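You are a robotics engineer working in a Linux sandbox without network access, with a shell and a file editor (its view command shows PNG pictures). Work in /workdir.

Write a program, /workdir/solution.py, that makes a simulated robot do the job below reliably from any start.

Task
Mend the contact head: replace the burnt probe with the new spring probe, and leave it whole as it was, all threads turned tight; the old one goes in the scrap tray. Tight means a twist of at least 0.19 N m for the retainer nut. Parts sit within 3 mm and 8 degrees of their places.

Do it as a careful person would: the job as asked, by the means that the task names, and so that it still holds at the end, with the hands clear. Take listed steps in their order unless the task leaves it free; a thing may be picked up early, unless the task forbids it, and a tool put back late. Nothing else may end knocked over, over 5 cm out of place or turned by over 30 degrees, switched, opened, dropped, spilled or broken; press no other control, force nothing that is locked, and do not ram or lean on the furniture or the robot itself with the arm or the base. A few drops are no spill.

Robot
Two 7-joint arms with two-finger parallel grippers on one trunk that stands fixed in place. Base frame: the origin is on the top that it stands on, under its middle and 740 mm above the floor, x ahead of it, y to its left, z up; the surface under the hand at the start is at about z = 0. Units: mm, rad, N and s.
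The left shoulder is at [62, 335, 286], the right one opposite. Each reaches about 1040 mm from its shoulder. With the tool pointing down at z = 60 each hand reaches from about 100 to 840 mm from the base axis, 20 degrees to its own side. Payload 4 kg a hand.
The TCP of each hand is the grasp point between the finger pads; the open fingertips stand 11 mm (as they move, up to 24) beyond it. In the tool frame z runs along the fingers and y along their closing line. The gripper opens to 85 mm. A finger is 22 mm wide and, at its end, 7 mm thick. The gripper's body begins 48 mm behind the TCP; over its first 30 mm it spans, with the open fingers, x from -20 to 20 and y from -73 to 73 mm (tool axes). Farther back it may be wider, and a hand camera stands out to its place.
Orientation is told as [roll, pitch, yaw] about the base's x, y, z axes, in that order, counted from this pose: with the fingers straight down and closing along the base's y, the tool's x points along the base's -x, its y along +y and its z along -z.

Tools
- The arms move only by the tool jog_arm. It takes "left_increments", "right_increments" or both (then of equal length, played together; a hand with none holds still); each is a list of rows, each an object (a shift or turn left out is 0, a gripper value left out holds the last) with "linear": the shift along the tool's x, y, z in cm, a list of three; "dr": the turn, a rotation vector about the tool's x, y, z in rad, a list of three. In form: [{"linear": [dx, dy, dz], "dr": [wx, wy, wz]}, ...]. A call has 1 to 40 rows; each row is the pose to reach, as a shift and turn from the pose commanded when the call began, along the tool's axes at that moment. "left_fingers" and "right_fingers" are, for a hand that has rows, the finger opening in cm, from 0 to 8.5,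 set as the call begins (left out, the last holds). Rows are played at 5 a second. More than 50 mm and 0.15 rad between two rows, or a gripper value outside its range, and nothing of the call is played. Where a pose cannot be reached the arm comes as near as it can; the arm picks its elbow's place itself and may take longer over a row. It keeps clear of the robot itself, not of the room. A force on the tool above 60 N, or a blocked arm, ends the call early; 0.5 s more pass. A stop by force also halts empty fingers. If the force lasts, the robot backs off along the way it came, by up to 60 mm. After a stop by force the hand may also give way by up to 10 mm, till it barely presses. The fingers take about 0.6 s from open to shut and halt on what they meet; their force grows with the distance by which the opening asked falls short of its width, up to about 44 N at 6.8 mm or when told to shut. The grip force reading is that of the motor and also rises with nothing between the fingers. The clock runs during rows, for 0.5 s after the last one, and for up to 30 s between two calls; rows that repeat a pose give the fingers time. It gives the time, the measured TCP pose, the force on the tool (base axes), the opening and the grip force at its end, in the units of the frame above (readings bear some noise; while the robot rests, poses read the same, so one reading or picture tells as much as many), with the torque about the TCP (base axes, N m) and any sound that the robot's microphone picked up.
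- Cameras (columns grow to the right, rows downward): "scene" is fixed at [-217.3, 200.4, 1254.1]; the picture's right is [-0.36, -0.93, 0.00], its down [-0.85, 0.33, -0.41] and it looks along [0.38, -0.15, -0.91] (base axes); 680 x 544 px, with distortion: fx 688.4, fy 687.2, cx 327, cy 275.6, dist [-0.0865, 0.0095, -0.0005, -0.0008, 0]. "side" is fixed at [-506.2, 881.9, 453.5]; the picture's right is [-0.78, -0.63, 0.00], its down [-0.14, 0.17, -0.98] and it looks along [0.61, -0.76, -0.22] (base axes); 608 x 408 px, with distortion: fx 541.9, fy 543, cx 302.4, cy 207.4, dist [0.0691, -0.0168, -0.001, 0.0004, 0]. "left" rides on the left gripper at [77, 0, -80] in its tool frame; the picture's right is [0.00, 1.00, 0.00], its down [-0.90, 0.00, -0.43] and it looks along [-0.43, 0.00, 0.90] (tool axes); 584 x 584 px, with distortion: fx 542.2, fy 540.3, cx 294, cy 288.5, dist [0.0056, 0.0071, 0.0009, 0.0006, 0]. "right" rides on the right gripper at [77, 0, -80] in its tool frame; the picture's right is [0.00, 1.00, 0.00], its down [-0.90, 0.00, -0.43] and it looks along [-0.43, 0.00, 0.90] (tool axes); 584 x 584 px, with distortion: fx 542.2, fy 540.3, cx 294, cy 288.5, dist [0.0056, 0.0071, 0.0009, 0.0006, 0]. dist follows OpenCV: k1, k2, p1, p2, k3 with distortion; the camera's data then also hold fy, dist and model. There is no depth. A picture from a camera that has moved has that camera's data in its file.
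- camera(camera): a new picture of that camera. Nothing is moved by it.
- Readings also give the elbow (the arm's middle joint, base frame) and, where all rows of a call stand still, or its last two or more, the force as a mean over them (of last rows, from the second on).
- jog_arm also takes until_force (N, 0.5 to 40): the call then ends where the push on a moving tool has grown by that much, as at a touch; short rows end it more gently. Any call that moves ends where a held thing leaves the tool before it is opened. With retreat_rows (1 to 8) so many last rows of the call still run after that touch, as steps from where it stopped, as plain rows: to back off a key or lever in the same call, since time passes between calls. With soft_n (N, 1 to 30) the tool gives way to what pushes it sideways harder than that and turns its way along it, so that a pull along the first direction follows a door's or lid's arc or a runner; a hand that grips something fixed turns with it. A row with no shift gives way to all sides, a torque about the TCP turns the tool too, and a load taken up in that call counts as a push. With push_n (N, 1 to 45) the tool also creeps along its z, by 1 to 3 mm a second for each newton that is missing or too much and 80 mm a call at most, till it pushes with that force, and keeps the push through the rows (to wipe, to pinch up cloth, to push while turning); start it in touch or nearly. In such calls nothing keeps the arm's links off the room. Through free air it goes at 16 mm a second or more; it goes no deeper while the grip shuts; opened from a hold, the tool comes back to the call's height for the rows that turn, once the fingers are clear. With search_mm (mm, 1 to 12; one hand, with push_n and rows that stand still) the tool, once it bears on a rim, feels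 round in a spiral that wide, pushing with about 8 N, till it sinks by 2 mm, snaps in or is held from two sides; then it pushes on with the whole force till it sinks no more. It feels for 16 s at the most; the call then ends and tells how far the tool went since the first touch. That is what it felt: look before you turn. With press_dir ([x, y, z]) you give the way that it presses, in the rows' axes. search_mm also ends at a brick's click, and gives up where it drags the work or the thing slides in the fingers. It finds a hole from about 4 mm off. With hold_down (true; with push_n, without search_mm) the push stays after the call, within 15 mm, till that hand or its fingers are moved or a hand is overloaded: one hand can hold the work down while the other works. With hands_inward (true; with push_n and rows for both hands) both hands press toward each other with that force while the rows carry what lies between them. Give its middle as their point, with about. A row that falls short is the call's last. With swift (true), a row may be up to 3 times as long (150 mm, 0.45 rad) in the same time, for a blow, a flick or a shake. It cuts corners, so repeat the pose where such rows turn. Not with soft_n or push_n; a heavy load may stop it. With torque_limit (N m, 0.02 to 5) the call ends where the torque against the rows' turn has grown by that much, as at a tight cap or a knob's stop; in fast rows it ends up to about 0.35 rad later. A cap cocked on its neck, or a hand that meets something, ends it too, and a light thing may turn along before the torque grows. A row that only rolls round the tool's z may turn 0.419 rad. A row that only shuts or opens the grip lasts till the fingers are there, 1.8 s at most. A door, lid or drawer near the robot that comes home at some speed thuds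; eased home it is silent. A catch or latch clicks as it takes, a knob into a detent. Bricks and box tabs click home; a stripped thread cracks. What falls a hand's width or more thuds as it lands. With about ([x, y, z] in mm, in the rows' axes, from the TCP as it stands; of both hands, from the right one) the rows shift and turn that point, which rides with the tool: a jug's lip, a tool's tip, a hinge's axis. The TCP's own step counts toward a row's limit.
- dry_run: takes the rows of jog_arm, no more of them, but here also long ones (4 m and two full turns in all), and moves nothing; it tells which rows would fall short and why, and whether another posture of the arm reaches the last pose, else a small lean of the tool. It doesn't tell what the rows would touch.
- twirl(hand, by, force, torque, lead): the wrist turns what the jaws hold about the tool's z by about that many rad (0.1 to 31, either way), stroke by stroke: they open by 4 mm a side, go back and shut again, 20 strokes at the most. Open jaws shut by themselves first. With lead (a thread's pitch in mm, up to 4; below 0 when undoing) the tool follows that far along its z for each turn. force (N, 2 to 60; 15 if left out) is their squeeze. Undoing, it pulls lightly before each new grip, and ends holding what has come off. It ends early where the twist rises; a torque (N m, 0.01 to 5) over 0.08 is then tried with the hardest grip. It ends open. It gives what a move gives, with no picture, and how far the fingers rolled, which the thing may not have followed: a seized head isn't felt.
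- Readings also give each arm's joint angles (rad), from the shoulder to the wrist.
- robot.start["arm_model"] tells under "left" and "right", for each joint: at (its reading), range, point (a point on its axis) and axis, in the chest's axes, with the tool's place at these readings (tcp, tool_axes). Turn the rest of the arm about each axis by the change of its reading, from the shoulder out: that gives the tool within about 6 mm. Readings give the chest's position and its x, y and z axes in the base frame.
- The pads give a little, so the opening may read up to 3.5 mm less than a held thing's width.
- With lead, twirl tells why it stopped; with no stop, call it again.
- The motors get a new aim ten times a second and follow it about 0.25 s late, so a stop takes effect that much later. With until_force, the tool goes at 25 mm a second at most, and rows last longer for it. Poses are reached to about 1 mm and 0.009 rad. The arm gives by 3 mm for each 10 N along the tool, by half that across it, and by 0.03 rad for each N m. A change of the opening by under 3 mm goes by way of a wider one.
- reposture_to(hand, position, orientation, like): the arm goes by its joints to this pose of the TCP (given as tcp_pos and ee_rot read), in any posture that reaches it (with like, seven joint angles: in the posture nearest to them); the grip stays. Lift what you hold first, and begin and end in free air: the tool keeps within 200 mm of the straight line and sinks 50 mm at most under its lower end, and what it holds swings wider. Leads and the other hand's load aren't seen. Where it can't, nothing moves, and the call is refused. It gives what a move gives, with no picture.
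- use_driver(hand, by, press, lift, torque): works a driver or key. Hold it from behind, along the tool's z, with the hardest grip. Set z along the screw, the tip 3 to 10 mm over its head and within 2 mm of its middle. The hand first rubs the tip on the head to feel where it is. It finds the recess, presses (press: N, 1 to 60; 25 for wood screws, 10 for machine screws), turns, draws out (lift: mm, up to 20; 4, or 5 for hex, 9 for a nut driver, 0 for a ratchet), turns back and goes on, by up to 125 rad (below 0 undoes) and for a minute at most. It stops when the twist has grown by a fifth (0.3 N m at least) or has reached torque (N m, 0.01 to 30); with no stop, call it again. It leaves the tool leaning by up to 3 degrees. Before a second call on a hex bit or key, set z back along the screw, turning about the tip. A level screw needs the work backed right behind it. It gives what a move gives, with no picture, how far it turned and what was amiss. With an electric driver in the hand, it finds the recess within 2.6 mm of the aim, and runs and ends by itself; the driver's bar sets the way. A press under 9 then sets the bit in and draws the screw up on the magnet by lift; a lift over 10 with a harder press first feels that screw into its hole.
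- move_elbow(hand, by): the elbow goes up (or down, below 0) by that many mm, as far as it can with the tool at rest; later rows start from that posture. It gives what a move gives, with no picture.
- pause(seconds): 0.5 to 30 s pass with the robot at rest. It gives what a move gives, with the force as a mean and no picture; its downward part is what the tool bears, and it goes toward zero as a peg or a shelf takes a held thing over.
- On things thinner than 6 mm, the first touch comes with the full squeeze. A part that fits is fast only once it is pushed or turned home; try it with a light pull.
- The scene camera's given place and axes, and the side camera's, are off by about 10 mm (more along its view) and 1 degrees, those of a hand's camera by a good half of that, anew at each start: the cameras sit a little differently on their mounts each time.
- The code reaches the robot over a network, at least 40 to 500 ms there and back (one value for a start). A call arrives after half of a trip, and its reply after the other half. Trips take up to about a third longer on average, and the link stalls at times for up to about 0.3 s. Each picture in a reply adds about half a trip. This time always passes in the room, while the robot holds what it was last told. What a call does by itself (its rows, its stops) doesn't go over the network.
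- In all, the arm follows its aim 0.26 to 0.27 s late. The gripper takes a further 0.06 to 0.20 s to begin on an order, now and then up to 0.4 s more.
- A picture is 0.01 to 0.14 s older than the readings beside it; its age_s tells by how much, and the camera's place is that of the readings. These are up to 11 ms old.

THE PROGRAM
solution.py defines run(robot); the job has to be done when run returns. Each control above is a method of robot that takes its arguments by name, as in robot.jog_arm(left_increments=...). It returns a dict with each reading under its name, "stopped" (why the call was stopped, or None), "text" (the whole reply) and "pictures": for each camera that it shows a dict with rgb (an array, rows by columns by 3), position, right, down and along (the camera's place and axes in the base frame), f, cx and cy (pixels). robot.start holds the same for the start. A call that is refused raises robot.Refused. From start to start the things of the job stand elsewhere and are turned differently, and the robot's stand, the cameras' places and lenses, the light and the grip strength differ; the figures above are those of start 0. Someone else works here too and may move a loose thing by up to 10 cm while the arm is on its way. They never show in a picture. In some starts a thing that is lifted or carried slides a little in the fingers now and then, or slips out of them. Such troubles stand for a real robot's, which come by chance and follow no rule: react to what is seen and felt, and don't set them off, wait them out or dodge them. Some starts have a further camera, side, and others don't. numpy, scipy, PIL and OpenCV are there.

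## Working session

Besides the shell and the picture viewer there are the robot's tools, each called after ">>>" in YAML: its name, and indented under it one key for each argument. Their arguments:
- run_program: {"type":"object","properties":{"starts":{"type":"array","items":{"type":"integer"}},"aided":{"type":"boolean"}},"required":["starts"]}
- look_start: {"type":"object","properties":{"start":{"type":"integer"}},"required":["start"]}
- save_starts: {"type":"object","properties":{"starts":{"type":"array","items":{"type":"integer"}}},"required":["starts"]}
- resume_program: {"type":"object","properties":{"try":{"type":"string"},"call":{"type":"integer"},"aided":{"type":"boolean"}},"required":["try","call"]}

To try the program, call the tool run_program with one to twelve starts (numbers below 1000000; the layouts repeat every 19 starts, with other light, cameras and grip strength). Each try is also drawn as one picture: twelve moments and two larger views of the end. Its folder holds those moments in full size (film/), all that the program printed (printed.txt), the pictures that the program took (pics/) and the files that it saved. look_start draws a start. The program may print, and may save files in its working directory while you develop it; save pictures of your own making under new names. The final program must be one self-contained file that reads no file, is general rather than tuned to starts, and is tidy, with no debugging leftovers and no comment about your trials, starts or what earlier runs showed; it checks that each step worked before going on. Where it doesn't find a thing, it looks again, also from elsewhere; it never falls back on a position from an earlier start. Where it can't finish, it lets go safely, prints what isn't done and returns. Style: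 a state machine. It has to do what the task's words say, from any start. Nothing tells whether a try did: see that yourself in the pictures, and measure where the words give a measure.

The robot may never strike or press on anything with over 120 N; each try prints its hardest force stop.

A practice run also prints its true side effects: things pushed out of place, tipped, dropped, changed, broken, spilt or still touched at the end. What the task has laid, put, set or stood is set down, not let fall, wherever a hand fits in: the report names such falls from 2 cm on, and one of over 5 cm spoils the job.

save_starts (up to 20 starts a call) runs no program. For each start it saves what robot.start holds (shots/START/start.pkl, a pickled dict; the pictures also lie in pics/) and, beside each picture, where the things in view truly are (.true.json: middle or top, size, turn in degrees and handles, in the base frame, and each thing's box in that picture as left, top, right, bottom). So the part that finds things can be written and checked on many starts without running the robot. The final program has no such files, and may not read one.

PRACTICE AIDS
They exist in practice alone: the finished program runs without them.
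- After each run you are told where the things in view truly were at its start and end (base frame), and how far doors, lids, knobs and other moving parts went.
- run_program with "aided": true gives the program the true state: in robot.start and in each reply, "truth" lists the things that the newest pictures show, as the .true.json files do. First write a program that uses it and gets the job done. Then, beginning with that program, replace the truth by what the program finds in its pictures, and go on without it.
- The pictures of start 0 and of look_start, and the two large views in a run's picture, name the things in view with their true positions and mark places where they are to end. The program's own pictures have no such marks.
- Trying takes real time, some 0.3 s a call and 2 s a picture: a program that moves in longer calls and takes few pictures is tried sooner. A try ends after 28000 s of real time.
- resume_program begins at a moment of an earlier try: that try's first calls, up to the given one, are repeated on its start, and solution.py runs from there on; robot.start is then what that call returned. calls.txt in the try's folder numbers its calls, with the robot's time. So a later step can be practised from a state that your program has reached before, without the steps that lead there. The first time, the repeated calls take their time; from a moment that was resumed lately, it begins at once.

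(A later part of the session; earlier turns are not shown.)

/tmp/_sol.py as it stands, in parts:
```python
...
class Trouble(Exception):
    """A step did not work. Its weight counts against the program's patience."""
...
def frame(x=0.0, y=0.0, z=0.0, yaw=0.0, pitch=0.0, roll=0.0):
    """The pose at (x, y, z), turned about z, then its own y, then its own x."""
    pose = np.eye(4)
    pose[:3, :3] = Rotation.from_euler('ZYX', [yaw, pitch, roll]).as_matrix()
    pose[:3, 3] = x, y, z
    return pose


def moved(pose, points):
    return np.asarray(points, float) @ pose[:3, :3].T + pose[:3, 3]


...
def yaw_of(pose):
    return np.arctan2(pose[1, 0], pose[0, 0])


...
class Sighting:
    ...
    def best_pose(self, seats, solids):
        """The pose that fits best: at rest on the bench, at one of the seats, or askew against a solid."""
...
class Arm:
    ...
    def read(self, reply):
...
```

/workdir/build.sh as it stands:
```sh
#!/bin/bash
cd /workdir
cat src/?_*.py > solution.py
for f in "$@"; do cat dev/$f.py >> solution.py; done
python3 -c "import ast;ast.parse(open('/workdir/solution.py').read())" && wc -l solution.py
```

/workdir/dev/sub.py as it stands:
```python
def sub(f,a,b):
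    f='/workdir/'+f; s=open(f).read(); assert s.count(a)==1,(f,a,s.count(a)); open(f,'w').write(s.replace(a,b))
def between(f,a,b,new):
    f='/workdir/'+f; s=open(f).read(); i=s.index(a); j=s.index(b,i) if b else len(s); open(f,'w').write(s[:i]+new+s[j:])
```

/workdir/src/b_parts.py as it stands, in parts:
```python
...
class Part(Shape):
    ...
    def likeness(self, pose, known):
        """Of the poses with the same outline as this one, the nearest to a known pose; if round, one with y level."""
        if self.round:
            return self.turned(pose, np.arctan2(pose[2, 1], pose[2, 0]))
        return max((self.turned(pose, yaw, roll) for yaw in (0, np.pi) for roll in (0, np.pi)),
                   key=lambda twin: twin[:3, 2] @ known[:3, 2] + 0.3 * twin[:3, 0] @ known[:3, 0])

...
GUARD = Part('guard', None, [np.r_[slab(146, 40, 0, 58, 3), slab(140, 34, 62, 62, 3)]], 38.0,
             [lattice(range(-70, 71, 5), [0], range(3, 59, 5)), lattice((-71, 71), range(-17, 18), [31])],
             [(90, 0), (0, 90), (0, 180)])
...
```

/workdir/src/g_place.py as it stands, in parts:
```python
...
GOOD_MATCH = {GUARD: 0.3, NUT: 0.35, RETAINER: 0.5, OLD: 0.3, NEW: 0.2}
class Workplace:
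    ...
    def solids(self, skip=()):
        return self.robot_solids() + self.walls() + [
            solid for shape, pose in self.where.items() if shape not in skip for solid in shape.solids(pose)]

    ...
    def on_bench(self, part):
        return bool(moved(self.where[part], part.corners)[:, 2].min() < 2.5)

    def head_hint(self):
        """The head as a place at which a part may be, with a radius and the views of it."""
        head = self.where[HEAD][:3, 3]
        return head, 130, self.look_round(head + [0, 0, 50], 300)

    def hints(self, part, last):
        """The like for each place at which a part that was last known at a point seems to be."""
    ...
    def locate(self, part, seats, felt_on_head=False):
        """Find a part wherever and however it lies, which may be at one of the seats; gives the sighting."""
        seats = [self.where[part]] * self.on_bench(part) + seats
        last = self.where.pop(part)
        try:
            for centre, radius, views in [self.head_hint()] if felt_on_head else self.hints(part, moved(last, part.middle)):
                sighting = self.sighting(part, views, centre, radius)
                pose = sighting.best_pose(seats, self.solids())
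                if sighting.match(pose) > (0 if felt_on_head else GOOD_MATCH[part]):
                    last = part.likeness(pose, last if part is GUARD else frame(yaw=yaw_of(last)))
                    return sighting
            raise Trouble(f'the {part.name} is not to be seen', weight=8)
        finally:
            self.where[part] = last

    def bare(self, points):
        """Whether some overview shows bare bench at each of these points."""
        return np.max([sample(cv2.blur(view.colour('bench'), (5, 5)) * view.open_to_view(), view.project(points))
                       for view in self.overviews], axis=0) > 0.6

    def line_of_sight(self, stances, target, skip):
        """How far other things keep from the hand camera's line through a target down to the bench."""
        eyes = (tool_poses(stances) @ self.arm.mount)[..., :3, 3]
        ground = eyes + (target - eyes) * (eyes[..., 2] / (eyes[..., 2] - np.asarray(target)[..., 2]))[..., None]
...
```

```bash
cd /workdir && cat src/j_job.py; cat dev/hook.py dev/two.py dev/drop.py dev/t20.py
```

```text
# ---------------------------------------------------------------- the job

TIGHT = 0.19                # N m
PATIENCE = 20               # the weight of troubles after which the job is given up
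WORK_AREA = (400, 0), 640   # the middle and the radius of the bench before the robot

# The states in their order, each with the part that it handles.
STEPS = {'find_head': None, 'ready_arms': None, 'survey': None, 'calibrate_camera': None, 'find_tray_and_spare': None,
         'remove_guard': GUARD, 'remove_nut': NUT, 'remove_retainer': RETAINER, 'find_burnt_probe': None,
         'scrap_burnt_probe': OLD, 'fit_new_probe': NEW, 'fit_retainer': RETAINER, 'fit_nut': NUT,
         'tighten_nut': NUT, 'fit_guard': GUARD, 'withdraw': None}


class Job(Retriever):
    """The state machine. Each state does one step, checks it and names the next state.

    A trouble in any state leads to recover, and from there back to that state.
    """

    def __init__(self, robot):
        super().__init__(robot)
        self.interrupted = None   # the state in which there last was trouble
        self.blocked = False      # whether that was for want of a way for the empty hand

    def run(self):
        state, patience = self.find_head, PATIENCE
        while state:
            try:
                state = state()
            except Exception as trouble:   # whatever goes wrong, no part may be left hanging in the fingers
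                print(f'Trouble: {trouble}.')
                self.interrupted = self.interrupted if state == self.recover else state
                self.blocked = isinstance(trouble, NoWay) and not self.load
                self.fumbles += 1
                patience -= getattr(trouble, 'weight', 2)
                state = self.recover if patience > 0 else self.give_up

    def recover(self):
        self.free_hand()
        part = STEPS[self.interrupted.__name__]
        if part:
            self.retrieve(part, self.blocked)
        return self.interrupted

    def give_up(self):
        def leave_it_below():
            if self.load:
                self.arm.feel_down(0, 4, 3)
                self.let_go()
            self.arm.rise()

        for way_out in (self.free_hand, leave_it_below):
            try:
                way_out()
            except Exception as trouble:
                print(f'Trouble: {trouble}.')
        names = list(STEPS)
        print('Not done:', ', '.join(names[names.index(self.interrupted.__name__):]).replace('_', ' '))

    # Getting to know the bench

    def first_views(self):
        """Batches of views for finding the head: those at hand, one past the raised arms, then of the whole bench."""
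        arms = {arm.side: arm for arm in (self.arm, self.idle)}
        if not self.interrupted:
            yield [View(picture, arms.get(name)) for name, picture in self.robot.start['pictures'].items() if name != 'side']
        for arm in arms.values():
            arm.park()
        yield [View(self.robot.camera(camera='scene')['pictures']['scene'])]
        self.arm.ready()
        for view, _ in self.sweep(self.arm.home[:3], 350):
            yield [view]

    def find_head(self):
        self.where = {}
        for views in self.first_views():
            pose, score = max((search([view], head_marks(), *WORK_AREA, 5, np.arange(0, np.pi, 0.1)) for view in views),
                              key=lambda found: found[1])
            if score > GOOD_SCORE[HEAD]:
                self.place_head(pose)
                return self.ready_arms
        raise Trouble('the contact head is not to be seen', weight=10)

    def place_head(self, pose):
        """Note the pose of the whole head with all that sits on it."""
        self.where[HEAD] = pose
        for probe, socket in zip(SEATED, SOCKETS):
            self.where[probe] = pose @ frame(socket, 0, SEATS[OLD])
        self.on_head = set(SEATED)
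        for part in (RETAINER, NUT, GUARD):
            self.mount(part)
        self.measure_bench()

    def find_leaflet(self):
        views = self.overviews
        pose, score = search(views, leaflet_marks(), self.where[HEAD][:2, 3], 420, 10, np.arange(0, 2 * np.pi, 0.07))
        if score > GOOD_SCORE[LEAFLET]:
            self.where[LEAFLET] = refine(LEAFLET, pose, views, (), (30, 30, 0.1), (24, 10, 4))[0]

    def ready_arms(self):
        self.idle.park()
        self.arm.ready()
        return self.survey

    def survey(self):
        rough = self.where[HEAD]
        self.overviews = []
        for along in (0, -220, 220):
            self.overview(moved(rough, [along, 0, 0]))
        if not self.overviews:
            raise Trouble('the hand cannot get over the contact head', weight=5)
        head, score = search(self.overviews, head_marks(), rough[:2, 3], 100, 3, np.arange(0, np.pi, 0.04))
        if score < GOOD_SCORE[HEAD]:
            if self.interrupted:
                raise Trouble('the contact head is not where it seemed to be', weight=5)
            self.interrupted = self.survey
            return self.find_head
        self.place_head(head)
        self.find_leaflet()
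        return self.calibrate_camera

    def calibrate_camera(self):
        head, views = self.where[HEAD], []
        azimuth = self.arm.azimuth(head[:3, 3])
        twists = sorted(wrap(yaw_of(head) + (np.arange(8) + 0.4 * self.fumbles) * np.pi / 4 - azimuth))
        for index, twist in enumerate(twists):
            kinds = [(0.44, 290, 10), (0.0, 215, 30)][::1 if index % 2 else -1] + [(0.2, 290, 10), (-0.3, 240, 30)]
            views.append(self.look_from(np.concatenate([
                self.viewpoints(moved(head, [0, 0, z]), distance, [azimuth + twist], tilt) for tilt, distance, z in kinds])))
        views = [view for view in views if view]
        head, share = calibrate(self.arm, head, self.overviews + views)
        if len(views) < 3 or share < 0.7:
            raise Trouble('the head does not look as it should', weight=3)
        self.place_head(head)
        self.overviews += views
        self.find_leaflet()
        return self.find_tray_and_spare

    def find_tray_and_spare(self):
        centre = self.where[HEAD][:2, 3]
        if not self.spot(TRAY, self.overviews, centre, 420):
            self.find_tray()
        self.spot(BLOCK, self.overviews, centre, 420)
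        if not self.spot(NEW, self.overviews, centre, 420):
            self.where[NEW] = self.where[HEAD]
            self.locate(NEW, [])
        return self.remove_guard

    # Opening the head

    def remove(self, part):
        if part in self.on_head:
            self.take(part)
            self.put_aside()
            self.confirm(part)

    def remove_guard(self):
        self.remove(GUARD)
        return self.remove_nut

    def remove_nut(self):
        self.remove(NUT)
        return self.remove_retainer

    def remove_retainer(self):
        self.remove(RETAINER)
        return self.find_burnt_probe

    def brass_at_sockets(self):
        """How much brass shows at each socket of the open head, from one side after another."""
        head = self.where[HEAD]
        headings = yaw_of(head) + np.pi / 2 + np.array([0, np.pi, 0.5, np.pi + 0.5, -0.5, np.pi - 0.5])
        stances = self.viewpoints(moved(head, [0, 0, 60]), 190, headings, 0.0)
        for stance in stances[np.argsort(self.awkwardness(stances) + [0, 0, 1, 1, 1, 1])]:
            view = self.look_from(stance[None])
            if view:
                brass, shown = view.colour('brass'), view.open_to_view()
                masks = [view.cover([moved(head, drum(5, 48, 62, x))]) * shown for x in SOCKETS]
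                yield np.array([(brass * mask).sum() / max(mask.sum(), 1) for mask in masks])

    def find_burnt_probe(self):
        for brass in self.brass_at_sockets():
            if brass.min() < 0.4 * np.sort(brass)[1]:
                self.socket, burnt = SOCKETS[brass.argmin()], SEATED[brass.argmin()]
                self.on_head.remove(burnt)
                del self.where[burnt]
                self.mount(OLD)
                return self.scrap_burnt_probe
        raise Trouble('no probe stands out as burnt', weight=8)

    def tray_places(self, grip):
        """Poses in the tray that the burnt probe can be stood at in this grip, the best first."""
        tray = self.where[TRAY]
        poses = np.array([tray @ frame(x, y, TRAY.FLOOR, turn) for x in (0, -15, 15, -30, 30) for y in (0, -12, 12)
                          for turn in np.arange(24) * np.pi / 12])
        stances = stance_of(poses @ inverse(grip))
        room = self.room(np.linspace(stances, raised(stances, HOVER), 3), hand_balls(OLD.opening)).min(0)
        cost = length(poses[:, :2, 3] - tray[:2, 3]) / 10 + self.awkwardness(stances) + 0.5 * np.maximum(0, 14 - room)
        return poses[ranked(cost, room > 6)]

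    def tilt_for_tray(self):
        """The least tilt of the hand with which it can both take the burnt probe and stand it in the tray, if any."""
        steep = () if OLD in self.on_head else (0.7, 0.9)
        for tilt in (0.0, 0.2, -0.2, 0.35, -0.35, 0.5, -0.5, *steep):
            for stance in self.grasps(OLD, tilt)[:1]:
                if len(self.tray_places(inverse(tool_poses(stance)) @ self.where[OLD])) >= 12:
                    return tilt
        return None

    def scrap_burnt_probe(self):
        """Stand the burnt probe in the tray; for a far tray it is first taken anew from the bench, with a steeper tilt."""
        self.find_tray()
        if self.in_tray(OLD):
            return self.fit_new_probe
        tilt = self.tilt_for_tray()
        if tilt is not None:
            self.take(OLD, tilt)
            self.set_down(self.bring_over(self.tray_places(self.grip), 50))
            self.confirm(OLD)
        elif OLD in self.on_head:
            self.remove(OLD)
        else:
            raise Trouble('the scrap tray is out of reach', weight=4)
        return self.scrap_burnt_probe

    # Closing the head

    def fit(self, part):
        """Take a part, put it into its seat and leave it there."""
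        self.take(part)
        self.put_on_head((0, np.pi), SEATS[part])
        self.let_go()
        self.mount(part)

    def fit_new_probe(self):
        self.fit(NEW)
        index = SOCKETS.index(self.socket)
        if not any(brass[index] > 0.6 * np.median(brass) for brass in self.brass_at_sockets()):
            raise Trouble('the new probe is not in its socket')
        return self.fit_retainer

    def fit_retainer(self):
        self.fit(RETAINER)
        seat = self.where[RETAINER]
        pose, share = refine(RETAINER, seat, [self.arm.look()])
        if share < 0.5 or length(pose[:2, 3] - seat[:2, 3]) > 3:
            raise Trouble('the retainer is not in its seat')
        return self.fit_nut

    def fit_nut(self):
        self.take(NUT)
        self.put_on_head(np.arange(12) * np.pi / 6, NUT_ON_STUD)
        return self.tighten_nut

    def nut_resists(self):
        """Whether the nut between the fingers stands a twist that is well over tight."""
        arm = self.arm
        arm.fingers(0)
        stopped = arm.play([arm.aim @ frame(yaw=0.01 * row) for row in range(1, 31)], torque_limit=1.3 * TIGHT)
        twist = abs(arm.moment[2])
        arm.fingers(NUT.width + 10)
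        return 'torque' in stopped or twist > 1.1 * TIGHT

    def tighten_nut(self):
        if self.load is not NUT:
            return self.fit_nut
        self.load = None
        self.mount(NUT)
        if not any('stopped' in self.arm.twirl(by=31, force=15, lead=PITCH, torque=1.6 * TIGHT) and self.nut_resists()
                   for _ in range(10)):
            raise Trouble('the nut does not get tight')
        self.arm.lift(HOVER, 15)
        if abs(self.feel_top(self.seat(NUT), [0, 0, NUT.size[2]]) - SEATS[NUT] - NUT.size[2]) > 1.8:
            raise Trouble('the nut is not down on the retainer')
        return self.fit_guard

    def fit_guard(self):
        self.fit(GUARD)
        if np.abs(self.feel_guard_on_head() - SEATS[GUARD] - GUARD.size[2]).max() > 1.8:
            raise Trouble('the guard is not down in its seat')
        return self.withdraw

    def withdraw(self):
        self.arm.rise()


def run(robot):
    Job(robot).run()


# ---- development hook
import pickle, time, traceback, functools
np.set_printoptions(precision=2, suppress=True, linewidth=220)
_log=open('log.txt','w'); _S=dict(t=0,job=None,truth=None,n=0,pics=[],troubles=[],share=0,score=0,seen={})
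def L(*a): print('%6.1f'%_S['t'],*a,file=_log,flush=True)
_print=print
def print(*a,**k):
    if 'file' in k: return _print(*a,**k)
    L('PRINT',_S.get('state'),*a); _print('%d %s'%(_S['t'],_S.get('state')),' '.join(map(str,a)).replace('Trouble: ','').replace('the right arm was stopped: stopped in ','').replace('; the commanded pose is now the measured one','')[:110])
_NAMES={'guard':'probe guard','nut':'retainer nut','retainer':'probe retainer','burnt probe':'burnt probe','new probe':'spring probe','scrap tray':'scrap tray','spares block':'spares block'}
def _true(shape,truth=None):
    truth=truth or _S['truth']
    if not truth or shape.name not in _NAMES: return None
    c=[t for t in truth if t['name']==_NAMES[shape.name] and 'foot_top_z' in t]
    if shape is NEW:
        j=_S['job']; h=inverse(j.where[HEAD]); k=[]
        for t in c:
            p=moved(h,t['centre'])
            if abs(p[1])<2 and abs(t['foot_top_z'][0]-32)<2 and any(abs(p[0]-x)<2 and x!=j.socket for x in SOCKETS): continue
            k.append(t)
        c=k
    return c[0] if c else None
def _ts(t): return None if t is None else (t['centre'],t['yaw'],t['tilt'],t['foot_top_z'])
def _inhand(r):
    j=_S['job']
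    if not j.load or not r.get('truth'): return ''
    t=_true(j.load,r['truth'])
    if not t: return ''
    h=j.arm.side; R=Rotation.from_euler('xyz',r[h+'_ee_rot']).as_matrix()@READING_AXES
    return 'IN%s tilt %s'%(np.round(R.T@(np.array(t['centre'])-r[h+'_tcp_pos'])-moved(j.grip,j.load.middle),1),t['tilt'])
class _R:
    def __init__(s,r): s.r=r; s.start=r.start; s.Refused=r.Refused; _S['truth']=r.start.get('truth')
    def __getattr__(s,name):
        def f(**kw):
            _S['n']+=1
            try: r=getattr(s.r,name)(**kw)
            except s.r.Refused as e: L('REFUSED',name,str(e)[:300]); raise
            if 'time' in r: _S['t']=r['time']
            if name=='camera': _S['truth']=r.get('truth'); _S['pic']=r['pictures'][kw['camera']]
            else:
                h=_S['job'].arm.side
                extra=[l[:120] for l in r['text'].split('\n') if l and not l.startswith(('left_','right_','chest','time','left joints','right joints'))]
                opts={k.replace(h+'_','').replace('increments','n'):(np.round(v,2).item() if isinstance(v,float) else v if 'incre' not in k else len(v)) for k,v in kw.items() if k not in('like','orientation','position')}
                a=Rotation.from_euler('xyz',r[h+'_ee_rot']).as_matrix()@READING_AXES
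                if name!='pause' or extra or abs(r[h+'_moment'][2])>0.1: L('   #%d'%_S['n'],name,opts,r[h+'_tcp_pos'],np.array([np.arctan2(a[0,1],-a[1,1]),np.arctan2(a[2,0],-a[2,2])]),_inhand(r),'w',r[h+'_width'],'F',r[h+'_force'],'Mz',r[h+'_moment'][2],'q',np.array(r[h+'_joint angles'])[[1,2,5,6]],extra or '')
            return r
        return f
_look=Arm.look
def look(self):
    v=_look(self); j=_S['job']
    _S['pics'].append(dict(n=_S['n'],picture={k:x for k,x in _S['pic'].items() if k!='rgb'},tool=self.pose.copy(),width=self.width,side=self.side,mount=self.mount.copy(),truth=_S['truth'],state=_S.get('state'),
        where={k.name:p.copy() for k,p in j.where.items()},load=j.load and j.load.name,grip=j.grip))
    for t in _S['truth'] or []:
        if 'tilt' in t: _S['seen'][t['name']]=t
    v.n=_S['n']; L('  look #%d'%_S['n'],self.stance); return v
Arm.look=look
def _wrap(cls,name,after,before=None):
    f=getattr(cls,name)
    @functools.wraps(f)
    def g(self,*a,**k):
        if before: before(self,*a,**k)
        r='RAISED'
        try: r=f(self,*a,**k); return r
        finally: after(self,r,*a,**k)
    setattr(cls,name,g)
def _ps(p): return None if p is None else np.r_[p[:3,3],np.degrees(yaw_of(p))]
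def _pp(part,p): return None if p is None else (moved(p,part.middle).round(1).tolist(),round(np.degrees(yaw_of(p))),round(np.degrees(np.arccos(np.clip(p[2,2],-1,1)))))
_wrap(Workplace,'confirm',lambda s,r,part:L('  confirm',part.name,r or 'ok',_pp(part,s.where[part]),'share %.2f'%_S['share'],'TRUE',_ts(_true(part))))
_wrap(Workplace,'spot',lambda s,r,shape,*a,**k:L('  spot',shape.name,r,_ps(s.where.get(shape)),'score %.2f share %.2f'%(_S['score'],_S['share']),'TRUE',_ts(_true(shape))))
_wrap(Workplace,'travel',lambda s,r,goals,*a,**k:r and L('  NO WAY' if r=='RAISED' else '  WAY %d'%r,len(goals),goals[:1]))
_wrap(Workplace,'go_high',lambda s,r,goal,*a,**k:r and L('  HIGH',s.load and s.load.name))
_wrap(Workplace,'locate',lambda s,r,part,*a:L('  LOCATE',part.name,r if isinstance(r,str) else 'ok',_pp(part,s.where[part]),'TRUE',_ts(_true(part))))
_wrap(Handler,'feel_top',lambda s,r,*a:L('  feel_top',r))
_wrap(Sighting,'match',lambda s,r,pose:(_S.update(share=r),L('  match',s.part.name,len(s.views),_pp(s.part,pose),r if isinstance(r,str) else round(r,2))))
_wrap(Retriever,'tumble',lambda s,r,part:L('  TUMBLED',r,_pp(part,s.where.get(part))),lambda s,part:(L('  TUMBLE',part.name),_S.update(tumbles=_S.get('tumbles',0)+1)))
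_wrap(Retriever,'make_room',lambda s,r,part:L('  MADE ROOM',r))
_wrap(Retriever,'push',lambda s,r,part,*a:L('  NUDGED',r),lambda s,part,*a:(L('  NUDGE',part.name),_S.update(nudges=_S.get('nudges',0)+1)))
_wrap(Retriever,'best_pinches',lambda s,r,part:L('  pinches',r if isinstance(r,str) else (len(r[0]),r[0][:1],r[1])))
_bs=Job.brass_at_sockets
def _brass(self):
    for b in _bs(self): L('  brass',b); yield b
Job.brass_at_sockets=_brass
_search,_align,_cal=search,align,calibrate
def search(*a,**k):
    r=_search(*a,**k); _S['score']=r[1]; _S['share']=0
    if len(a[1])>2: L('  search',_ps(r[0]),'%.2f'%r[1])
    return r
def align(*a,**k):
    r=_align(*a,**k); _S['share']=r[1]; return r
def calibrate(arm,head,views):
    r=_cal(arm,head,views); L('  calibrate',len(views),_ps(r[0]),'share %.2f'%r[1],arm.mount[:3,3],'TRUE',_ts(_true(RETAINER))); return r
def _state(name):
    f=getattr(Job,name)
    @functools.wraps(f)
    def g(self):
        _S['state']=name; L('STATE',name,'(share %.2f)'%_S['share'])
        return f(self)
    setattr(Job,name,g)
for _n in [*STEPS,'recover','give_up']: _state(_n)
def run(robot):
    r=_R(robot); j=Job(r); _S['job']=j
    try: j.run()
    except Exception as e:
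        L(traceback.format_exc()); print('EXC',repr(e)[:200])
    pickle.dump(_S['pics'],open('pics.pkl','wb'))
    _print('end',_S['state'],_S['t'],_S['n'],'tumbles',_S.get('tumbles',0),'nudges',_S.get('nudges',0),'cpu %d'%time.process_time())
_DROPS=2

# ---- deliberate drops (practice only)
_rng=np.random.default_rng()
_RANGES={'remove_guard':(50,260),'remove_nut':(15,220),'remove_retainer':(15,220),'scrap_burnt_probe':(30,260),'fit_new_probe':(30,260),'fit_retainer':(30,280),'fit_nut':(30,280),'fit_guard':(40,300)}
_S['plan']={str(k):_rng.uniform(*_RANGES[k]) for k in _rng.choice(list(_RANGES),_DROPS,replace=False)}
_play=Arm.play
def _dropping_play(self,poses,opening=None,**stops):
    j=_S['job']; st=_S.get('state')
    if st not in _S['plan'] or not j.load or 'search_mm' in stops: return _play(self,poses,opening,**stops)
    way=np.cumsum(length(np.diff([self.aim[:3,3]]+[p[:3,3] for p in poses],axis=0)))
    if way[-1]<_S['plan'][st]:
        _S['plan'][st]-=way[-1]; return _play(self,poses,opening,**stops)
    k=int(np.searchsorted(way,_S['plan'].pop(st)))
    r=k and _play(self,poses[:k],opening,**stops)
    if r: return r
    L('  DROP',j.load.name,'at',self.pose[:3,3])
    _play(self,poses[k:k+2],min(85,self.width+(30 if self.width<50 else 14)))
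    self.aim=self.pose.copy(); j.where[j.load],j.load=j.load_pose(),None
    raise Trouble('dropped on purpose')
Arm.play=_dropping_play
import sys; sys.argv=['x','none']
exec(open('/workdir/dev/t11.py').read())
ims=[]
for run,first,ns,true in (('023_start144',82,(85,89,93,97),(7,54)),('023_start133',91,(94,97,101),(37,40))):
    j,x=job(run,first); P=runpics(run); j.on_head-={GUARD,NUT}; j.where.pop(NUT,None)
    v=view_of(x); S=j.sighting(NUT,[v],[160,50],330); pose=max(S.at_rest(),key=lambda f:f[1])[0]
    print(run,'hint',moved(pose,NUT.middle),S.match(pose))
    vs=[v]+[view_of(P[n]) for n in ns]; t=time.time()
    S=j.sighting(NUT,vs,np.r_[true,0]+[4,3,0],66); pose=S.best_pose([],j.solids())
    print(' fit',moved(pose,NUT.middle),pose[:3,2],S.match(pose),time.time()-t)
    for v,vo in zip(vs,S.votes):
        c=v.project(np.array([[*true,11.]]))[0]; M=np.array([[1,0,75-c[0]],[0,1,75-c[1]]])*2
        im=draw(v,[(NUT.pieces,pose)]); im=(im*0.6+gray(vo*0.5+0.5)*0.4).astype(np.uint8); ims.append(cv2.warpAffine(im,M,(300,300)))
    j.where[NUT]=NUT.likeness(pose,np.eye(4)); j.arm.aim=x['tool']; j.arm.stance=stance_of(x['tool']); j.arm.joints=j.arm.posture(j.arm.stance)
    print(' pinches',len(j.best_pinches(NUT)[0]),j.best_pinches(NUT)[0][:1])
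    j.travel=lambda st,o=None:(print(' ways',len(st),st[0]),0)[1]; j.reach_down=lambda p,s:print(' down',s); j.arm.line=lambda g,*a,**k:print(' line',g); j.arm.lift=lambda *a,**k:0
    print(' nudge',j.nudge(NUT))
mont.mont(ims,'/workdir/v/m.png',5)
j,x=job('023_start137',203); P=runpics('023_start137'); j.on_head-={GUARD,NUT,RETAINER}
j.on_head.discard(SEATED[2]); del j.where[SEATED[2]]; j.where.pop(NEW,None); print(yaw_of(j.where[HEAD]))
S=j.sighting(NEW,[view_of(P[n]) for n in (190,193,196,199,203)],[557,-44],78); pose=S.best_pose([],j.solids()); j.where[NEW]=NEW.likeness(pose,np.eye(4)); print(moved(pose,NEW.middle),pose[:3,2])
j.arm.aim=x['tool']; j.arm.stance=stance_of(x['tool']); j.arm.joints=j.arm.posture(j.arm.stance)
r=j.best_pinches(NEW); print(' pinches',len(r[0]),r[0][:1],r[1])
j.travel=lambda st,o=None:(print(' ways',len(st),st[0]),0)[1]; j.reach_down=lambda p,s:print(' down',s); j.arm.line=lambda g,*a,**k:print(' line',g); j.arm.lift=lambda *a,**k:0
t=time.time(); print(' nudge',j.nudge(NEW),time.time()-t)
import resource; print(resource.getrusage(0).ru_maxrss/1000)
```

```bash
cd /workdir && python3 - <<'E'
exec(open('/workdir/dev/sub.py').read())
sub('src/g_place.py','''        """Find a part wherever and however it lies, which may be at one of the seats; gives the sighting."""
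        seats = [self.where[part]] * self.on_bench(part) + seats
        last = self.where.pop(part)
        try:
            for centre, radius, views in [self.head_hint()] if felt_on_head else self.hints(part, moved(last, part.middle)):
                sighting = self.sighting(part, views, centre, radius)
                pose = sighting.best_pose(seats, self.solids())
                if sighting.match(pose) > (0 if felt_on_head else GOOD_MATCH[part]):
                    last = part.likeness(pose, last if part is GUARD else frame(yaw=yaw_of(last)))
                    return sighting
            raise Trouble(f'the {part.name} is not to be seen', weight=8)
        finally:
            self.where[part] = last
''','''        """Find a part wherever and however it lies, which may be at one of the seats; gives the sighting.

        The first good match counts, or else the best fair one on the whole bench.
        """
        seats = [self.where[part]] * self.on_bench(part) + seats
        last, good = self.where.pop(part), 0 if felt_on_head else GOOD_MATCH[part]
        match, pose, sighting = 0.7 * good, None, None
        try:
            for centre, radius, views in [self.head_hint()] if felt_on_head else self.hints(part, moved(last, part.middle)):
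                candidate = self.sighting(part, views, centre, radius)
                fit = candidate.best_pose(seats, self.solids())
                if candidate.match(fit) > match:
                    match, pose, sighting = candidate.match(fit), fit, candidate
                if match > good:
                    break
        finally:
            self.where[part] = last
        if not sighting:
            raise Trouble(f'the {part.name} is not to be seen', weight=8)
        self.where[part] = part.likeness(pose, last if part is GUARD else frame(yaw=yaw_of(last)))
        return sighting
''')
E
./build.sh hook two drop
```

```text
2281 solution.py
```

>>> run_program:
  starts: [145,146,147,148,149,150,151,152,153,154,155,156]
  aided: true

```text
start 145: the program ran to its end; ended at 1256 s after 470 calls; force stops 0; side effects: none; picture: runs/024_start145/film.png
truly, at the start (base frame, mm): spring probe middle [290.0, 82.0, 55.0], turned -90.0 degrees; spring probe middle [290.0, 56.0, 55.0], turned -90.0 degrees; spring probe middle [213.0, 268.0, 23.0], turned 100.0 degrees; probe retainer middle [290.0, 30.0, 67.0], turned -90.0 degrees; retainer nut middle [290.0, 30.0, 83.0], turned -90.0 degrees; probe guard middle [290.0, 30.0, 71.0], turned -90.0 degrees; scrap tray top [310.0, -220.0, 4.0], turned -90.0 degrees; leaflet middle [511.0, -78.0, 133.0], turned -98.0 degrees; spares block middle [290.0, 240.0, 8.0], turned -90.0 degrees; scrap tray middle [310.0, -220.0, 15.0], turned -90.0 degrees
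truly, at the end (base frame, mm): spring probe middle [290.0, 82.0, 55.0], turned -90.0 degrees; spring probe middle [290.0, 56.0, 55.0], turned -90.0 degrees; spring probe middle [290.0, 4.0, 55.0], turned 109.0 degrees; spring probe middle [290.0, -22.0, 55.0], turned -90.0 degrees; probe retainer middle [290.0, 30.0, 67.0], turned -90.0 degrees; retainer nut middle [290.0, 30.0, 83.0], turned 120.0 degrees; probe guard middle [290.0, 30.0, 71.0], turned -90.0 degrees; burnt probe middle [311.0, -221.0, 27.0], turned -129.0 degrees; scrap tray top [310.0, -220.0, 4.0], turned -90.0 degrees; leaflet middle [511.0, -78.0, 133.0], turned -98.0 degrees; scrap tray middle [310.0, -220.0, 15.0], turned -90.0 degrees; spares block middle [290.0, 240.0, 8.0], turned -90.0 degrees
419 scrap_burnt_probe dropped on purpose.
916 fit_nut dropped on purpose.
end withdraw 1255.9 470 tumbles 3 nudges 0 cpu 117

start 146: the program ran to its end; ended at 1269 s after 432 calls; force stops 0; side effects: none; picture: runs/024_start146/film.png
truly, at the start (base frame, mm): spring probe middle [190.0, 82.0, 55.0], turned -90.0 degrees; spring probe middle [286.0, 175.0, 23.0], turned -156.0 degrees; probe retainer middle [190.0, 30.0, 67.0], turned -90.0 degrees; retainer nut middle [190.0, 30.0, 83.0], turned -90.0 degrees; probe guard middle [190.0, 30.0, 71.0], turned -90.0 degrees; scrap tray top [210.0, -220.0, 4.0], turned -90.0 degrees; leaflet middle [479.0, -21.0, 133.0], turned -89.0 degrees; spares block middle [190.0, 240.0, 8.0], turned -90.0 degrees; scrap tray middle [210.0, -220.0, 15.0], turned -90.0 degrees
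truly, at the end (base frame, mm): spring probe middle [190.0, 82.0, 55.0], turned -90.0 degrees; spring probe middle [190.0, 56.0, 55.0], turned -90.0 degrees; spring probe middle [190.0, 4.0, 55.0], turned -137.0 degrees; spring probe middle [190.0, -22.0, 55.0], turned -90.0 degrees; probe retainer middle [190.0, 31.0, 67.0], turned -90.0 degrees; retainer nut middle [190.0, 30.0, 83.0], turned -64.0 degrees; probe guard middle [190.0, 30.0, 71.0], turned -90.0 degrees; burnt probe middle [208.0, -221.0, 27.0], turned -146.0 degrees; scrap tray top [210.0, -220.0, 4.0], turned -90.0 degrees; leaflet middle [479.0, -21.0, 133.0], turned -89.0 degrees; scrap tray middle [210.0, -220.0, 15.0], turned -90.0 degrees; spares block middle [190.0, 240.0, 8.0], turned -90.0 degrees
375 remove_nut dropped on purpose.
612 scrap_burnt_probe dropped on purpose.
end withdraw 1269.0 432 tumbles 2 nudges 0 cpu 94

start 147: the program ran to its end; ended at 1282 s after 479 calls; force stops 0; side effects: none; picture: runs/024_start147/film.png
truly, at the start (base frame, mm): spring probe middle [290.0, 182.0, 55.0], turned -90.0 degrees; spring probe middle [197.0, 127.0, 23.0], turned -30.0 degrees; spring probe middle [290.0, 78.0, 55.0], turned -90.0 degrees; probe retainer middle [290.0, 130.0, 67.0], turned -90.0 degrees; retainer nut middle [290.0, 130.0, 83.0], turned -90.0 degrees; probe guard middle [290.0, 130.0, 71.0], turned -90.0 degrees; burnt probe middle [290.0, 104.0, 55.0], turned -90.0 degrees; scrap tray top [310.0, -120.0, 4.0], turned -90.0 degrees; scrap tray middle [310.0, -120.0, 15.0], turned -90.0 degrees; leaflet middle [538.0, 230.0, 133.0], turned -76.0 degrees; spares block middle [290.0, 340.0, 8.0], turned -90.0 degrees
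truly, at the end (base frame, mm): spring probe middle [290.0, 182.0, 55.0], turned -90.0 degrees; spring probe middle [290.0, 156.0, 55.0], turned -90.0 degrees; spring probe middle [290.0, 104.0, 55.0], turned 26.0 degrees; spring probe middle [290.0, 78.0, 55.0], turned -90.0 degrees; probe retainer middle [290.0, 130.0, 67.0], turned -90.0 degrees; retainer nut middle [290.0, 130.0, 83.0], turned 57.0 degrees; probe guard middle [290.0, 130.0, 71.0], turned -90.0 degrees; burnt probe middle [311.0, -120.0, 27.0], turned -164.0 degrees; scrap tray top [310.0, -120.0, 4.0], turned -90.0 degrees; leaflet middle [538.0, 230.0, 133.0], turned -76.0 degrees; scrap tray middle [310.0, -120.0, 15.0], turned -90.0 degrees; spares block middle [290.0, 340.0, 8.0], turned -90.0 degrees
381 remove_retainer dropped on purpose.
545 fit_new_probe dropped on purpose.
621 recover row 9 (right hand): the held thing left the tool.
692 recover the new probe has left the fingers.
852 fit_new_probe row 11 (right hand): the held thing left the tool.
end withdraw 1282.0 479 tumbles 3 nudges 0 cpu 121

start 148: the program ran to its end; ended at 1224 s after 465 calls; force stops 0; side effects: none; picture: runs/024_start148/film.png
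truly, at the start (base frame, mm): spring probe middle [418.0, -10.0, 55.0], turned 0.0 degrees; spring probe middle [444.0, -10.0, 55.0], turned 0.0 degrees; spring probe middle [388.0, -148.0, 23.0], turned -3.0 degrees; spring probe middle [522.0, -10.0, 55.0], turned 0.0 degrees; probe retainer middle [470.0, -10.0, 67.0], turned 0.0 degrees; retainer nut middle [470.0, -10.0, 83.0], turned 0.0 degrees; probe guard middle [470.0, -10.0, 71.0], turned 0.0 degrees; burnt probe middle [496.0, -10.0, 55.0], turned 0.0 degrees; scrap tray top [720.0, 10.0, 4.0], turned 0.0 degrees; leaflet middle [401.0, 166.0, 133.0], turned -4.0 degrees; spares block middle [260.0, -10.0, 8.0], turned 0.0 degrees; scrap tray middle [720.0, 10.0, 15.0], turned 0.0 degrees
truly, at the end (base frame, mm): spring probe middle [418.0, -10.0, 55.0], turned 0.0 degrees; spring probe middle [444.0, -10.0, 55.0], turned 0.0 degrees; spring probe middle [496.0, -10.0, 55.0], turned -34.0 degrees; spring probe middle [522.0, -10.0, 55.0], turned 0.0 degrees; probe retainer middle [471.0, -11.0, 67.0], turned 0.0 degrees; retainer nut middle [470.0, -10.0, 83.0], turned -130.0 degrees; probe guard middle [470.0, -10.0, 71.0], turned 0.0 degrees; burnt probe middle [720.0, 10.0, 27.0], turned 30.0 degrees; scrap tray top [720.0, 11.0, 4.0], turned -1.0 degrees; leaflet middle [401.0, 166.0, 133.0], turned -4.0 degrees; scrap tray middle [720.0, 11.0, 15.0], turned -1.0 degrees; spares block middle [260.0, -10.0, 8.0], turned 0.0 degrees
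504 fit_new_probe dropped on purpose.
736 fit_retainer dropped on purpose.
end withdraw 1223.9 465 tumbles 2 nudges 0 cpu 81

start 149: the program ran to its end; ended at 1110 s after 352 calls; force stops 0; side effects: none; picture: runs/024_start149/film.png
truly, at the start (base frame, mm): spring probe middle [367.0, 124.0, 23.0], turned 146.0 degrees; probe retainer middle [240.0, 80.0, 67.0], turned -90.0 degrees; retainer nut middle [240.0, 80.0, 83.0], turned -90.0 degrees; probe guard middle [240.0, 80.0, 71.0], turned -90.0 degrees; scrap tray top [260.0, -170.0, 4.0], turned -90.0 degrees; leaflet middle [500.0, 2.0, 133.0], turned -92.0 degrees; scrap tray middle [260.0, -170.0, 15.0], turned -90.0 degrees; spares block middle [240.0, 290.0, 8.0], turned -90.0 degrees
truly, at the end (base frame, mm): spring probe middle [240.0, 106.0, 55.0], turned -90.0 degrees; spring probe middle [240.0, 54.0, 55.0], turned -179.0 degrees; spring probe middle [240.0, 28.0, 55.0], turned -90.0 degrees; probe retainer middle [240.0, 80.0, 67.0], turned -90.0 degrees; retainer nut middle [240.0, 80.0, 83.0], turned 67.0 degrees; probe guard middle [240.0, 80.0, 71.0], turned -90.0 degrees; burnt probe middle [261.0, -170.0, 27.0], turned -135.0 degrees; scrap tray top [260.0, -170.0, 4.0], turned -90.0 degrees; leaflet middle [500.0, 2.0, 133.0], turned -92.0 degrees; scrap tray middle [260.0, -170.0, 15.0], turned -90.0 degrees; spares block middle [240.0, 290.0, 8.0], turned -90.0 degrees
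119 remove_guard dropped on purpose.
440 remove_retainer dropped on purpose.
end withdraw 1110.0 352 tumbles 2 nudges 1 cpu 72

start 150: the program ran to its end; ended at 1078 s after 403 calls; force stops 0; side effects: none; picture: runs/024_start150/film.png
truly, at the start (base frame, mm): spring probe middle [240.0, 132.0, 55.0], turned -90.0 degrees; spring probe middle [369.0, 85.0, 23.0], turned 87.0 degrees; probe retainer middle [240.0, 80.0, 67.0], turned -90.0 degrees; retainer nut middle [240.0, 80.0, 83.0], turned -90.0 degrees; probe guard middle [240.0, 80.0, 71.0], turned -90.0 degrees; scrap tray top [260.0, -170.0, 4.0], turned -90.0 degrees; leaflet middle [536.0, 68.0, 133.0], turned -83.0 degrees; spares block middle [240.0, 290.0, 8.0], turned -90.0 degrees; scrap tray middle [260.0, -170.0, 15.0], turned -90.0 degrees
truly, at the end (base frame, mm): spring probe middle [240.0, 132.0, 55.0], turned -90.0 degrees; spring probe middle [240.0, 106.0, 55.0], turned -90.0 degrees; spring probe middle [240.0, 54.0, 55.0], turned 117.0 degrees; spring probe middle [240.0, 28.0, 55.0], turned -90.0 degrees; probe retainer middle [239.0, 81.0, 67.0], turned -90.0 degrees; retainer nut middle [240.0, 80.0, 83.0], turned 22.0 degrees; probe guard middle [240.0, 80.0, 71.0], turned -90.0 degrees; burnt probe middle [259.0, -170.0, 27.0], turned 133.0 degrees; scrap tray top [260.0, -170.0, 4.0], turned -90.0 degrees; scrap tray middle [260.0, -170.0, 15.0], turned -90.0 degrees; leaflet middle [536.0, 68.0, 133.0], turned -83.0 degrees; spares block middle [240.0, 290.0, 8.0], turned -90.0 degrees
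420 scrap_burnt_probe dropped on purpose.
693 fit_retainer dropped on purpose.
end withdraw 1077.8 403 tumbles 1 nudges 0 cpu 74

start 151: the program ran to its end; ended at 1724 s after 585 calls; force stops 0; side effects: none; picture: runs/024_start151/film.png
truly, at the start (base frame, mm): spring probe middle [418.0, -10.0, 55.0], turned 0.0 degrees; spring probe middle [444.0, -10.0, 55.0], turned 0.0 degrees; spring probe middle [410.0, -120.0, 23.0], turned 116.0 degrees; spring probe middle [522.0, -10.0, 55.0], turned 0.0 degrees; probe retainer middle [470.0, -10.0, 67.0], turned 0.0 degrees; retainer nut middle [470.0, -10.0, 83.0], turned 0.0 degrees; probe guard middle [470.0, -10.0, 71.0], turned 0.0 degrees; burnt probe middle [496.0, -10.0, 55.0], turned 0.0 degrees; scrap tray top [720.0, 10.0, 4.0], turned 0.0 degrees; leaflet middle [474.0, 211.0, 133.0], turned 11.0 degrees; spares block middle [260.0, -10.0, 8.0], turned 0.0 degrees; scrap tray middle [720.0, 10.0, 15.0], turned 0.0 degrees
truly, at the end (base frame, mm): spring probe middle [418.0, -10.0, 55.0], turned 0.0 degrees; spring probe middle [444.0, -10.0, 55.0], turned 0.0 degrees; spring probe middle [496.0, -10.0, 55.0], turned 84.0 degrees; spring probe middle [522.0, -10.0, 55.0], turned 0.0 degrees; probe retainer middle [470.0, -10.0, 67.0], turned 0.0 degrees; retainer nut middle [470.0, -10.0, 83.0], turned -103.0 degrees; probe guard middle [470.0, -10.0, 71.0], turned 0.0 degrees; burnt probe middle [720.0, 8.0, 27.0], turned 30.0 degrees; scrap tray top [720.0, 10.0, 4.0], turned 0.0 degrees; leaflet middle [474.0, 211.0, 133.0], turned 11.0 degrees; scrap tray middle [720.0, 10.0, 15.0], turned 0.0 degrees; spares block middle [260.0, -10.0, 8.0], turned 0.0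 degrees
122 remove_guard dropped on purpose.
416 remove_nut dropped on purpose.
1078 tighten_nut the nut does not get tight.
end withdraw 1724.2 585 tumbles 5 nudges 0 cpu 176

start 152: the program ran to its end; ended at 1526 s after 516 calls; force stops 0; side effects: none; picture: runs/024_start152/film.png
truly, at the start (base frame, mm): spring probe middle [190.0, 82.0, 55.0], turned -90.0 degrees; spring probe middle [254.0, 194.0, 23.0], turned 139.0 degrees; probe retainer middle [190.0, 30.0, 67.0], turned -90.0 degrees; retainer nut middle [190.0, 30.0, 83.0], turned -90.0 degrees; probe guard middle [190.0, 30.0, 71.0], turned -90.0 degrees; scrap tray top [210.0, -220.0, 4.0], turned -90.0 degrees; leaflet middle [479.0, 150.0, 133.0], turned -84.0 degrees; scrap tray middle [210.0, -220.0, 15.0], turned -90.0 degrees; spares block middle [190.0, 240.0, 8.0], turned -90.0 degrees
truly, at the end (base frame, mm): spring probe middle [190.0, 82.0, 55.0], turned -90.0 degrees; spring probe middle [190.0, 56.0, 55.0], turned -90.0 degrees; spring probe middle [190.0, 4.0, 55.0], turned 156.0 degrees; spring probe middle [190.0, -22.0, 55.0], turned -89.0 degrees; probe retainer middle [190.0, 31.0, 67.0], turned -90.0 degrees; retainer nut middle [190.0, 30.0, 83.0], turned 47.0 degrees; probe guard middle [190.0, 30.0, 71.0], turned -90.0 degrees; burnt probe middle [208.0, -221.0, 27.0], turned 144.0 degrees; scrap tray top [210.0, -220.0, 4.0], turned -90.0 degrees; scrap tray middle [210.0, -220.0, 15.0], turned -90.0 degrees; leaflet middle [479.0, 150.0, 133.0], turned -84.0 degrees; spares block middle [190.0, 240.0, 8.0], turned -90.0 degrees
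383 remove_retainer dropped on purpose.
541 scrap_burnt_probe dropped on purpose.
732 recover the burnt probe has left the fingers.
1142 fit_retainer row 13 (right hand): the held thing left the tool.
end withdraw 1525.6 516 tumbles 5 nudges 0 cpu 167

start 153: the program ran to its end; ended at 1037 s after 350 calls; force stops 0; side effects: none; picture: runs/024_start153/film.png
truly, at the start (base frame, mm): spring probe middle [290.0, 182.0, 55.0], turned -90.0 degrees; spring probe middle [290.0, 156.0, 55.0], turned -90.0 degrees; spring probe middle [219.0, 190.0, 23.0], turned -150.0 degrees; spring probe middle [290.0, 78.0, 55.0], turned -90.0 degrees; probe retainer middle [290.0, 130.0, 67.0], turned -90.0 degrees; retainer nut middle [290.0, 130.0, 83.0], turned -90.0 degrees; probe guard middle [290.0, 130.0, 71.0], turned -90.0 degrees; burnt probe middle [290.0, 104.0, 55.0], turned -90.0 degrees; scrap tray top [310.0, -120.0, 4.0], turned -90.0 degrees; leaflet middle [503.0, 122.0, 133.0], turned -84.0 degrees; scrap tray middle [310.0, -120.0, 15.0], turned -90.0 degrees; spares block middle [290.0, 340.0, 8.0], turned -90.0 degrees
truly, at the end (base frame, mm): spring probe middle [290.0, 182.0, 55.0], turned -90.0 degrees; spring probe middle [290.0, 156.0, 55.0], turned -90.0 degrees; spring probe middle [290.0, 105.0, 55.0], turned -106.0 degrees; spring probe middle [290.0, 78.0, 55.0], turned -90.0 degrees; probe retainer middle [291.0, 131.0, 67.0], turned -90.0 degrees; retainer nut middle [290.0, 130.0, 83.0], turned 56.0 degrees; probe guard middle [290.0, 130.0, 71.0], turned 90.0 degrees; burnt probe middle [311.0, -120.0, 27.0], turned -149.0 degrees; scrap tray top [310.0, -120.0, 4.0], turned -90.0 degrees; leaflet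 middle [503.0, 122.0, 133.0], turned -84.0 degrees; scrap tray middle [310.0, -120.0, 15.0], turned -90.0 degrees; spares block middle [290.0, 340.0, 8.0], turned -90.0 degrees
99 remove_guard dropped on purpose.
412 remove_retainer dropped on purpose.
end withdraw 1036.7 350 tumbles 1 nudges 0 cpu 100

start 154: the program ran to its end; ended at 2107 s after 740 calls; force stops 0; side effects: none; picture: runs/024_start154/film.png
truly, at the start (base frame, mm): spring probe middle [240.0, 32.0, 55.0], turned -90.0 degrees; spring probe middle [240.0, 6.0, 55.0], turned -90.0 degrees; spring probe middle [195.0, 231.0, 23.0], turned 65.0 degrees; spring probe middle [240.0, -72.0, 55.0], turned -90.0 degrees; probe retainer middle [240.0, -20.0, 67.0], turned -90.0 degrees; retainer nut middle [240.0, -20.0, 83.0], turned -90.0 degrees; probe guard middle [240.0, -20.0, 71.0], turned -90.0 degrees; burnt probe middle [240.0, -46.0, 55.0], turned -90.0 degrees; scrap tray top [260.0, -270.0, 4.0], turned -90.0 degrees; leaflet middle [468.0, -86.0, 133.0], turned -77.0 degrees; spares block middle [240.0, 190.0, 8.0], turned -90.0 degrees; scrap tray middle [260.0, -270.0, 15.0], turned -90.0 degrees
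truly, at the end (base frame, mm): spring probe middle [240.0, 32.0, 55.0], turned -90.0 degrees; spring probe middle [240.0, 6.0, 55.0], turned -90.0 degrees; spring probe middle [240.0, -46.0, 55.0], turned -14.0 degrees; spring probe middle [240.0, -72.0, 55.0], turned -90.0 degrees; probe retainer middle [240.0, -20.0, 67.0], turned -90.0 degrees; retainer nut middle [240.0, -20.0, 83.0], turned 24.0 degrees; probe guard middle [240.0, -20.0, 71.0], turned 90.0 degrees; burnt probe middle [259.0, -270.0, 27.0], turned -165.0 degrees; scrap tray top [260.0, -270.0, 4.0], turned -90.0 degrees; leaflet middle [464.0, -88.0, 133.0], turned -76.0 degrees; scrap tray middle [260.0, -270.0, 15.0], turned -90.0 degrees; spares block middle [243.0, 183.0, 8.0], turned -92.0 degrees
123 remove_guard dropped on purpose.
658 remove_retainer dropped on purpose.
988 fit_retainer row 11 (right hand): the held thing left the tool.
1325 fit_guard row 12 (right hand): the held thing left the tool.
1437 recover row 21 (right hand): the held thing left the tool.
1622 recover row 21 (right hand): the held thing left the tool.
1825 recover the guard did not come to rest where it should.
end withdraw 2107.0 740 tumbles 10 nudges 1 cpu 309

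start 155: the program ran to its end; ended at 1286 s after 486 calls; force stops 0; side effects: none; picture: runs/024_start155/film.png
truly, at the start (base frame, mm): spring probe middle [518.0, -10.0, 55.0], turned 0.0 degrees; spring probe middle [544.0, -10.0, 55.0], turned 0.0 degrees; spring probe middle [512.0, -69.0, 23.0], turned -168.0 degrees; spring probe middle [622.0, -10.0, 55.0], turned 0.0 degrees; probe retainer middle [570.0, -10.0, 67.0], turned 0.0 degrees; retainer nut middle [570.0, -10.0, 83.0], turned 0.0 degrees; probe guard middle [570.0, -10.0, 71.0], turned 0.0 degrees; burnt probe middle [596.0, -10.0, 55.0], turned 0.0 degrees; scrap tray top [820.0, 10.0, 4.0], turned 0.0 degrees; leaflet middle [537.0, 199.0, 133.0], turned 1.0 degrees; spares block middle [360.0, -10.0, 8.0], turned 0.0 degrees
truly, at the end (base frame, mm): spring probe middle [518.0, -10.0, 55.0], turned 0.0 degrees; spring probe middle [544.0, -10.0, 55.0], turned 0.0 degrees; spring probe middle [596.0, -10.0, 55.0], turned 107.0 degrees; spring probe middle [622.0, -10.0, 55.0], turned 0.0 degrees; probe retainer middle [570.0, -11.0, 67.0], turned 0.0 degrees; retainer nut middle [570.0, -10.0, 83.0], turned 9.0 degrees; probe guard middle [570.0, -10.0, 71.0], turned -180.0 degrees; burnt probe middle [821.0, 11.0, 27.0], turned 15.0 degrees; scrap tray top [820.0, 10.0, 4.0], turned 0.0 degrees; leaflet middle [537.0, 199.0, 133.0], turned 1.0 degrees; scrap tray middle [820.0, 10.0, 15.0], turned 0.0 degrees; spares block middle [360.0, -10.0, 8.0], turned 0.0 degrees
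540 fit_nut dropped on purpose.
919 fit_guard dropped on purpose.
end withdraw 1286.3 486 tumbles 3 nudges 0 cpu 134

start 156: the program ran to its end; ended at 1572 s after 542 calls; force stops 0; side effects: none; picture: runs/024_start156/film.png
truly, at the start (base frame, mm): spring probe middle [518.0, -10.0, 55.0], turned 0.0 degrees; spring probe middle [544.0, -10.0, 55.0], turned 0.0 degrees; spring probe middle [442.0, -47.0, 23.0], turned -100.0 degrees; spring probe middle [622.0, -10.0, 55.0], turned 0.0 degrees; probe retainer middle [570.0, -10.0, 67.0], turned 0.0 degrees; retainer nut middle [570.0, -10.0, 83.0], turned 0.0 degrees; probe guard middle [570.0, -10.0, 71.0], turned 0.0 degrees; burnt probe middle [596.0, -10.0, 55.0], turned 0.0 degrees; scrap tray top [820.0, 10.0, 4.0], turned 0.0 degrees; spares block middle [360.0, -10.0, 8.0], turned 0.0 degrees; leaflet middle [683.0, 230.0, 133.0], turned 6.0 degrees
truly, at the end (base frame, mm): spring probe middle [518.0, -10.0, 55.0], turned 0.0 degrees; spring probe middle [544.0, -10.0, 55.0], turned 0.0 degrees; spring probe middle [596.0, -10.0, 55.0], turned 55.0 degrees; spring probe middle [622.0, -10.0, 55.0], turned 0.0 degrees; probe retainer middle [570.0, -9.0, 67.0], turned 0.0 degrees; retainer nut middle [570.0, -10.0, 83.0], turned -22.0 degrees; probe guard middle [570.0, -10.0, 71.0], turned 0.0 degrees; burnt probe middle [820.0, 9.0, 27.0], turned 0.0 degrees; scrap tray top [820.0, 10.0, 4.0], turned 0.0 degrees; leaflet middle [683.0, 231.0, 133.0], turned 6.0 degrees; scrap tray middle [820.0, 10.0, 15.0], turned 0.0 degrees; spares block middle [360.0, -10.0, 8.0], turned 0.0 degrees
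356 remove_nut dropped on purpose.
921 fit_new_probe dropped on purpose.
end withdraw 1571.7 542 tumbles 6 nudges 0 cpu 184
```

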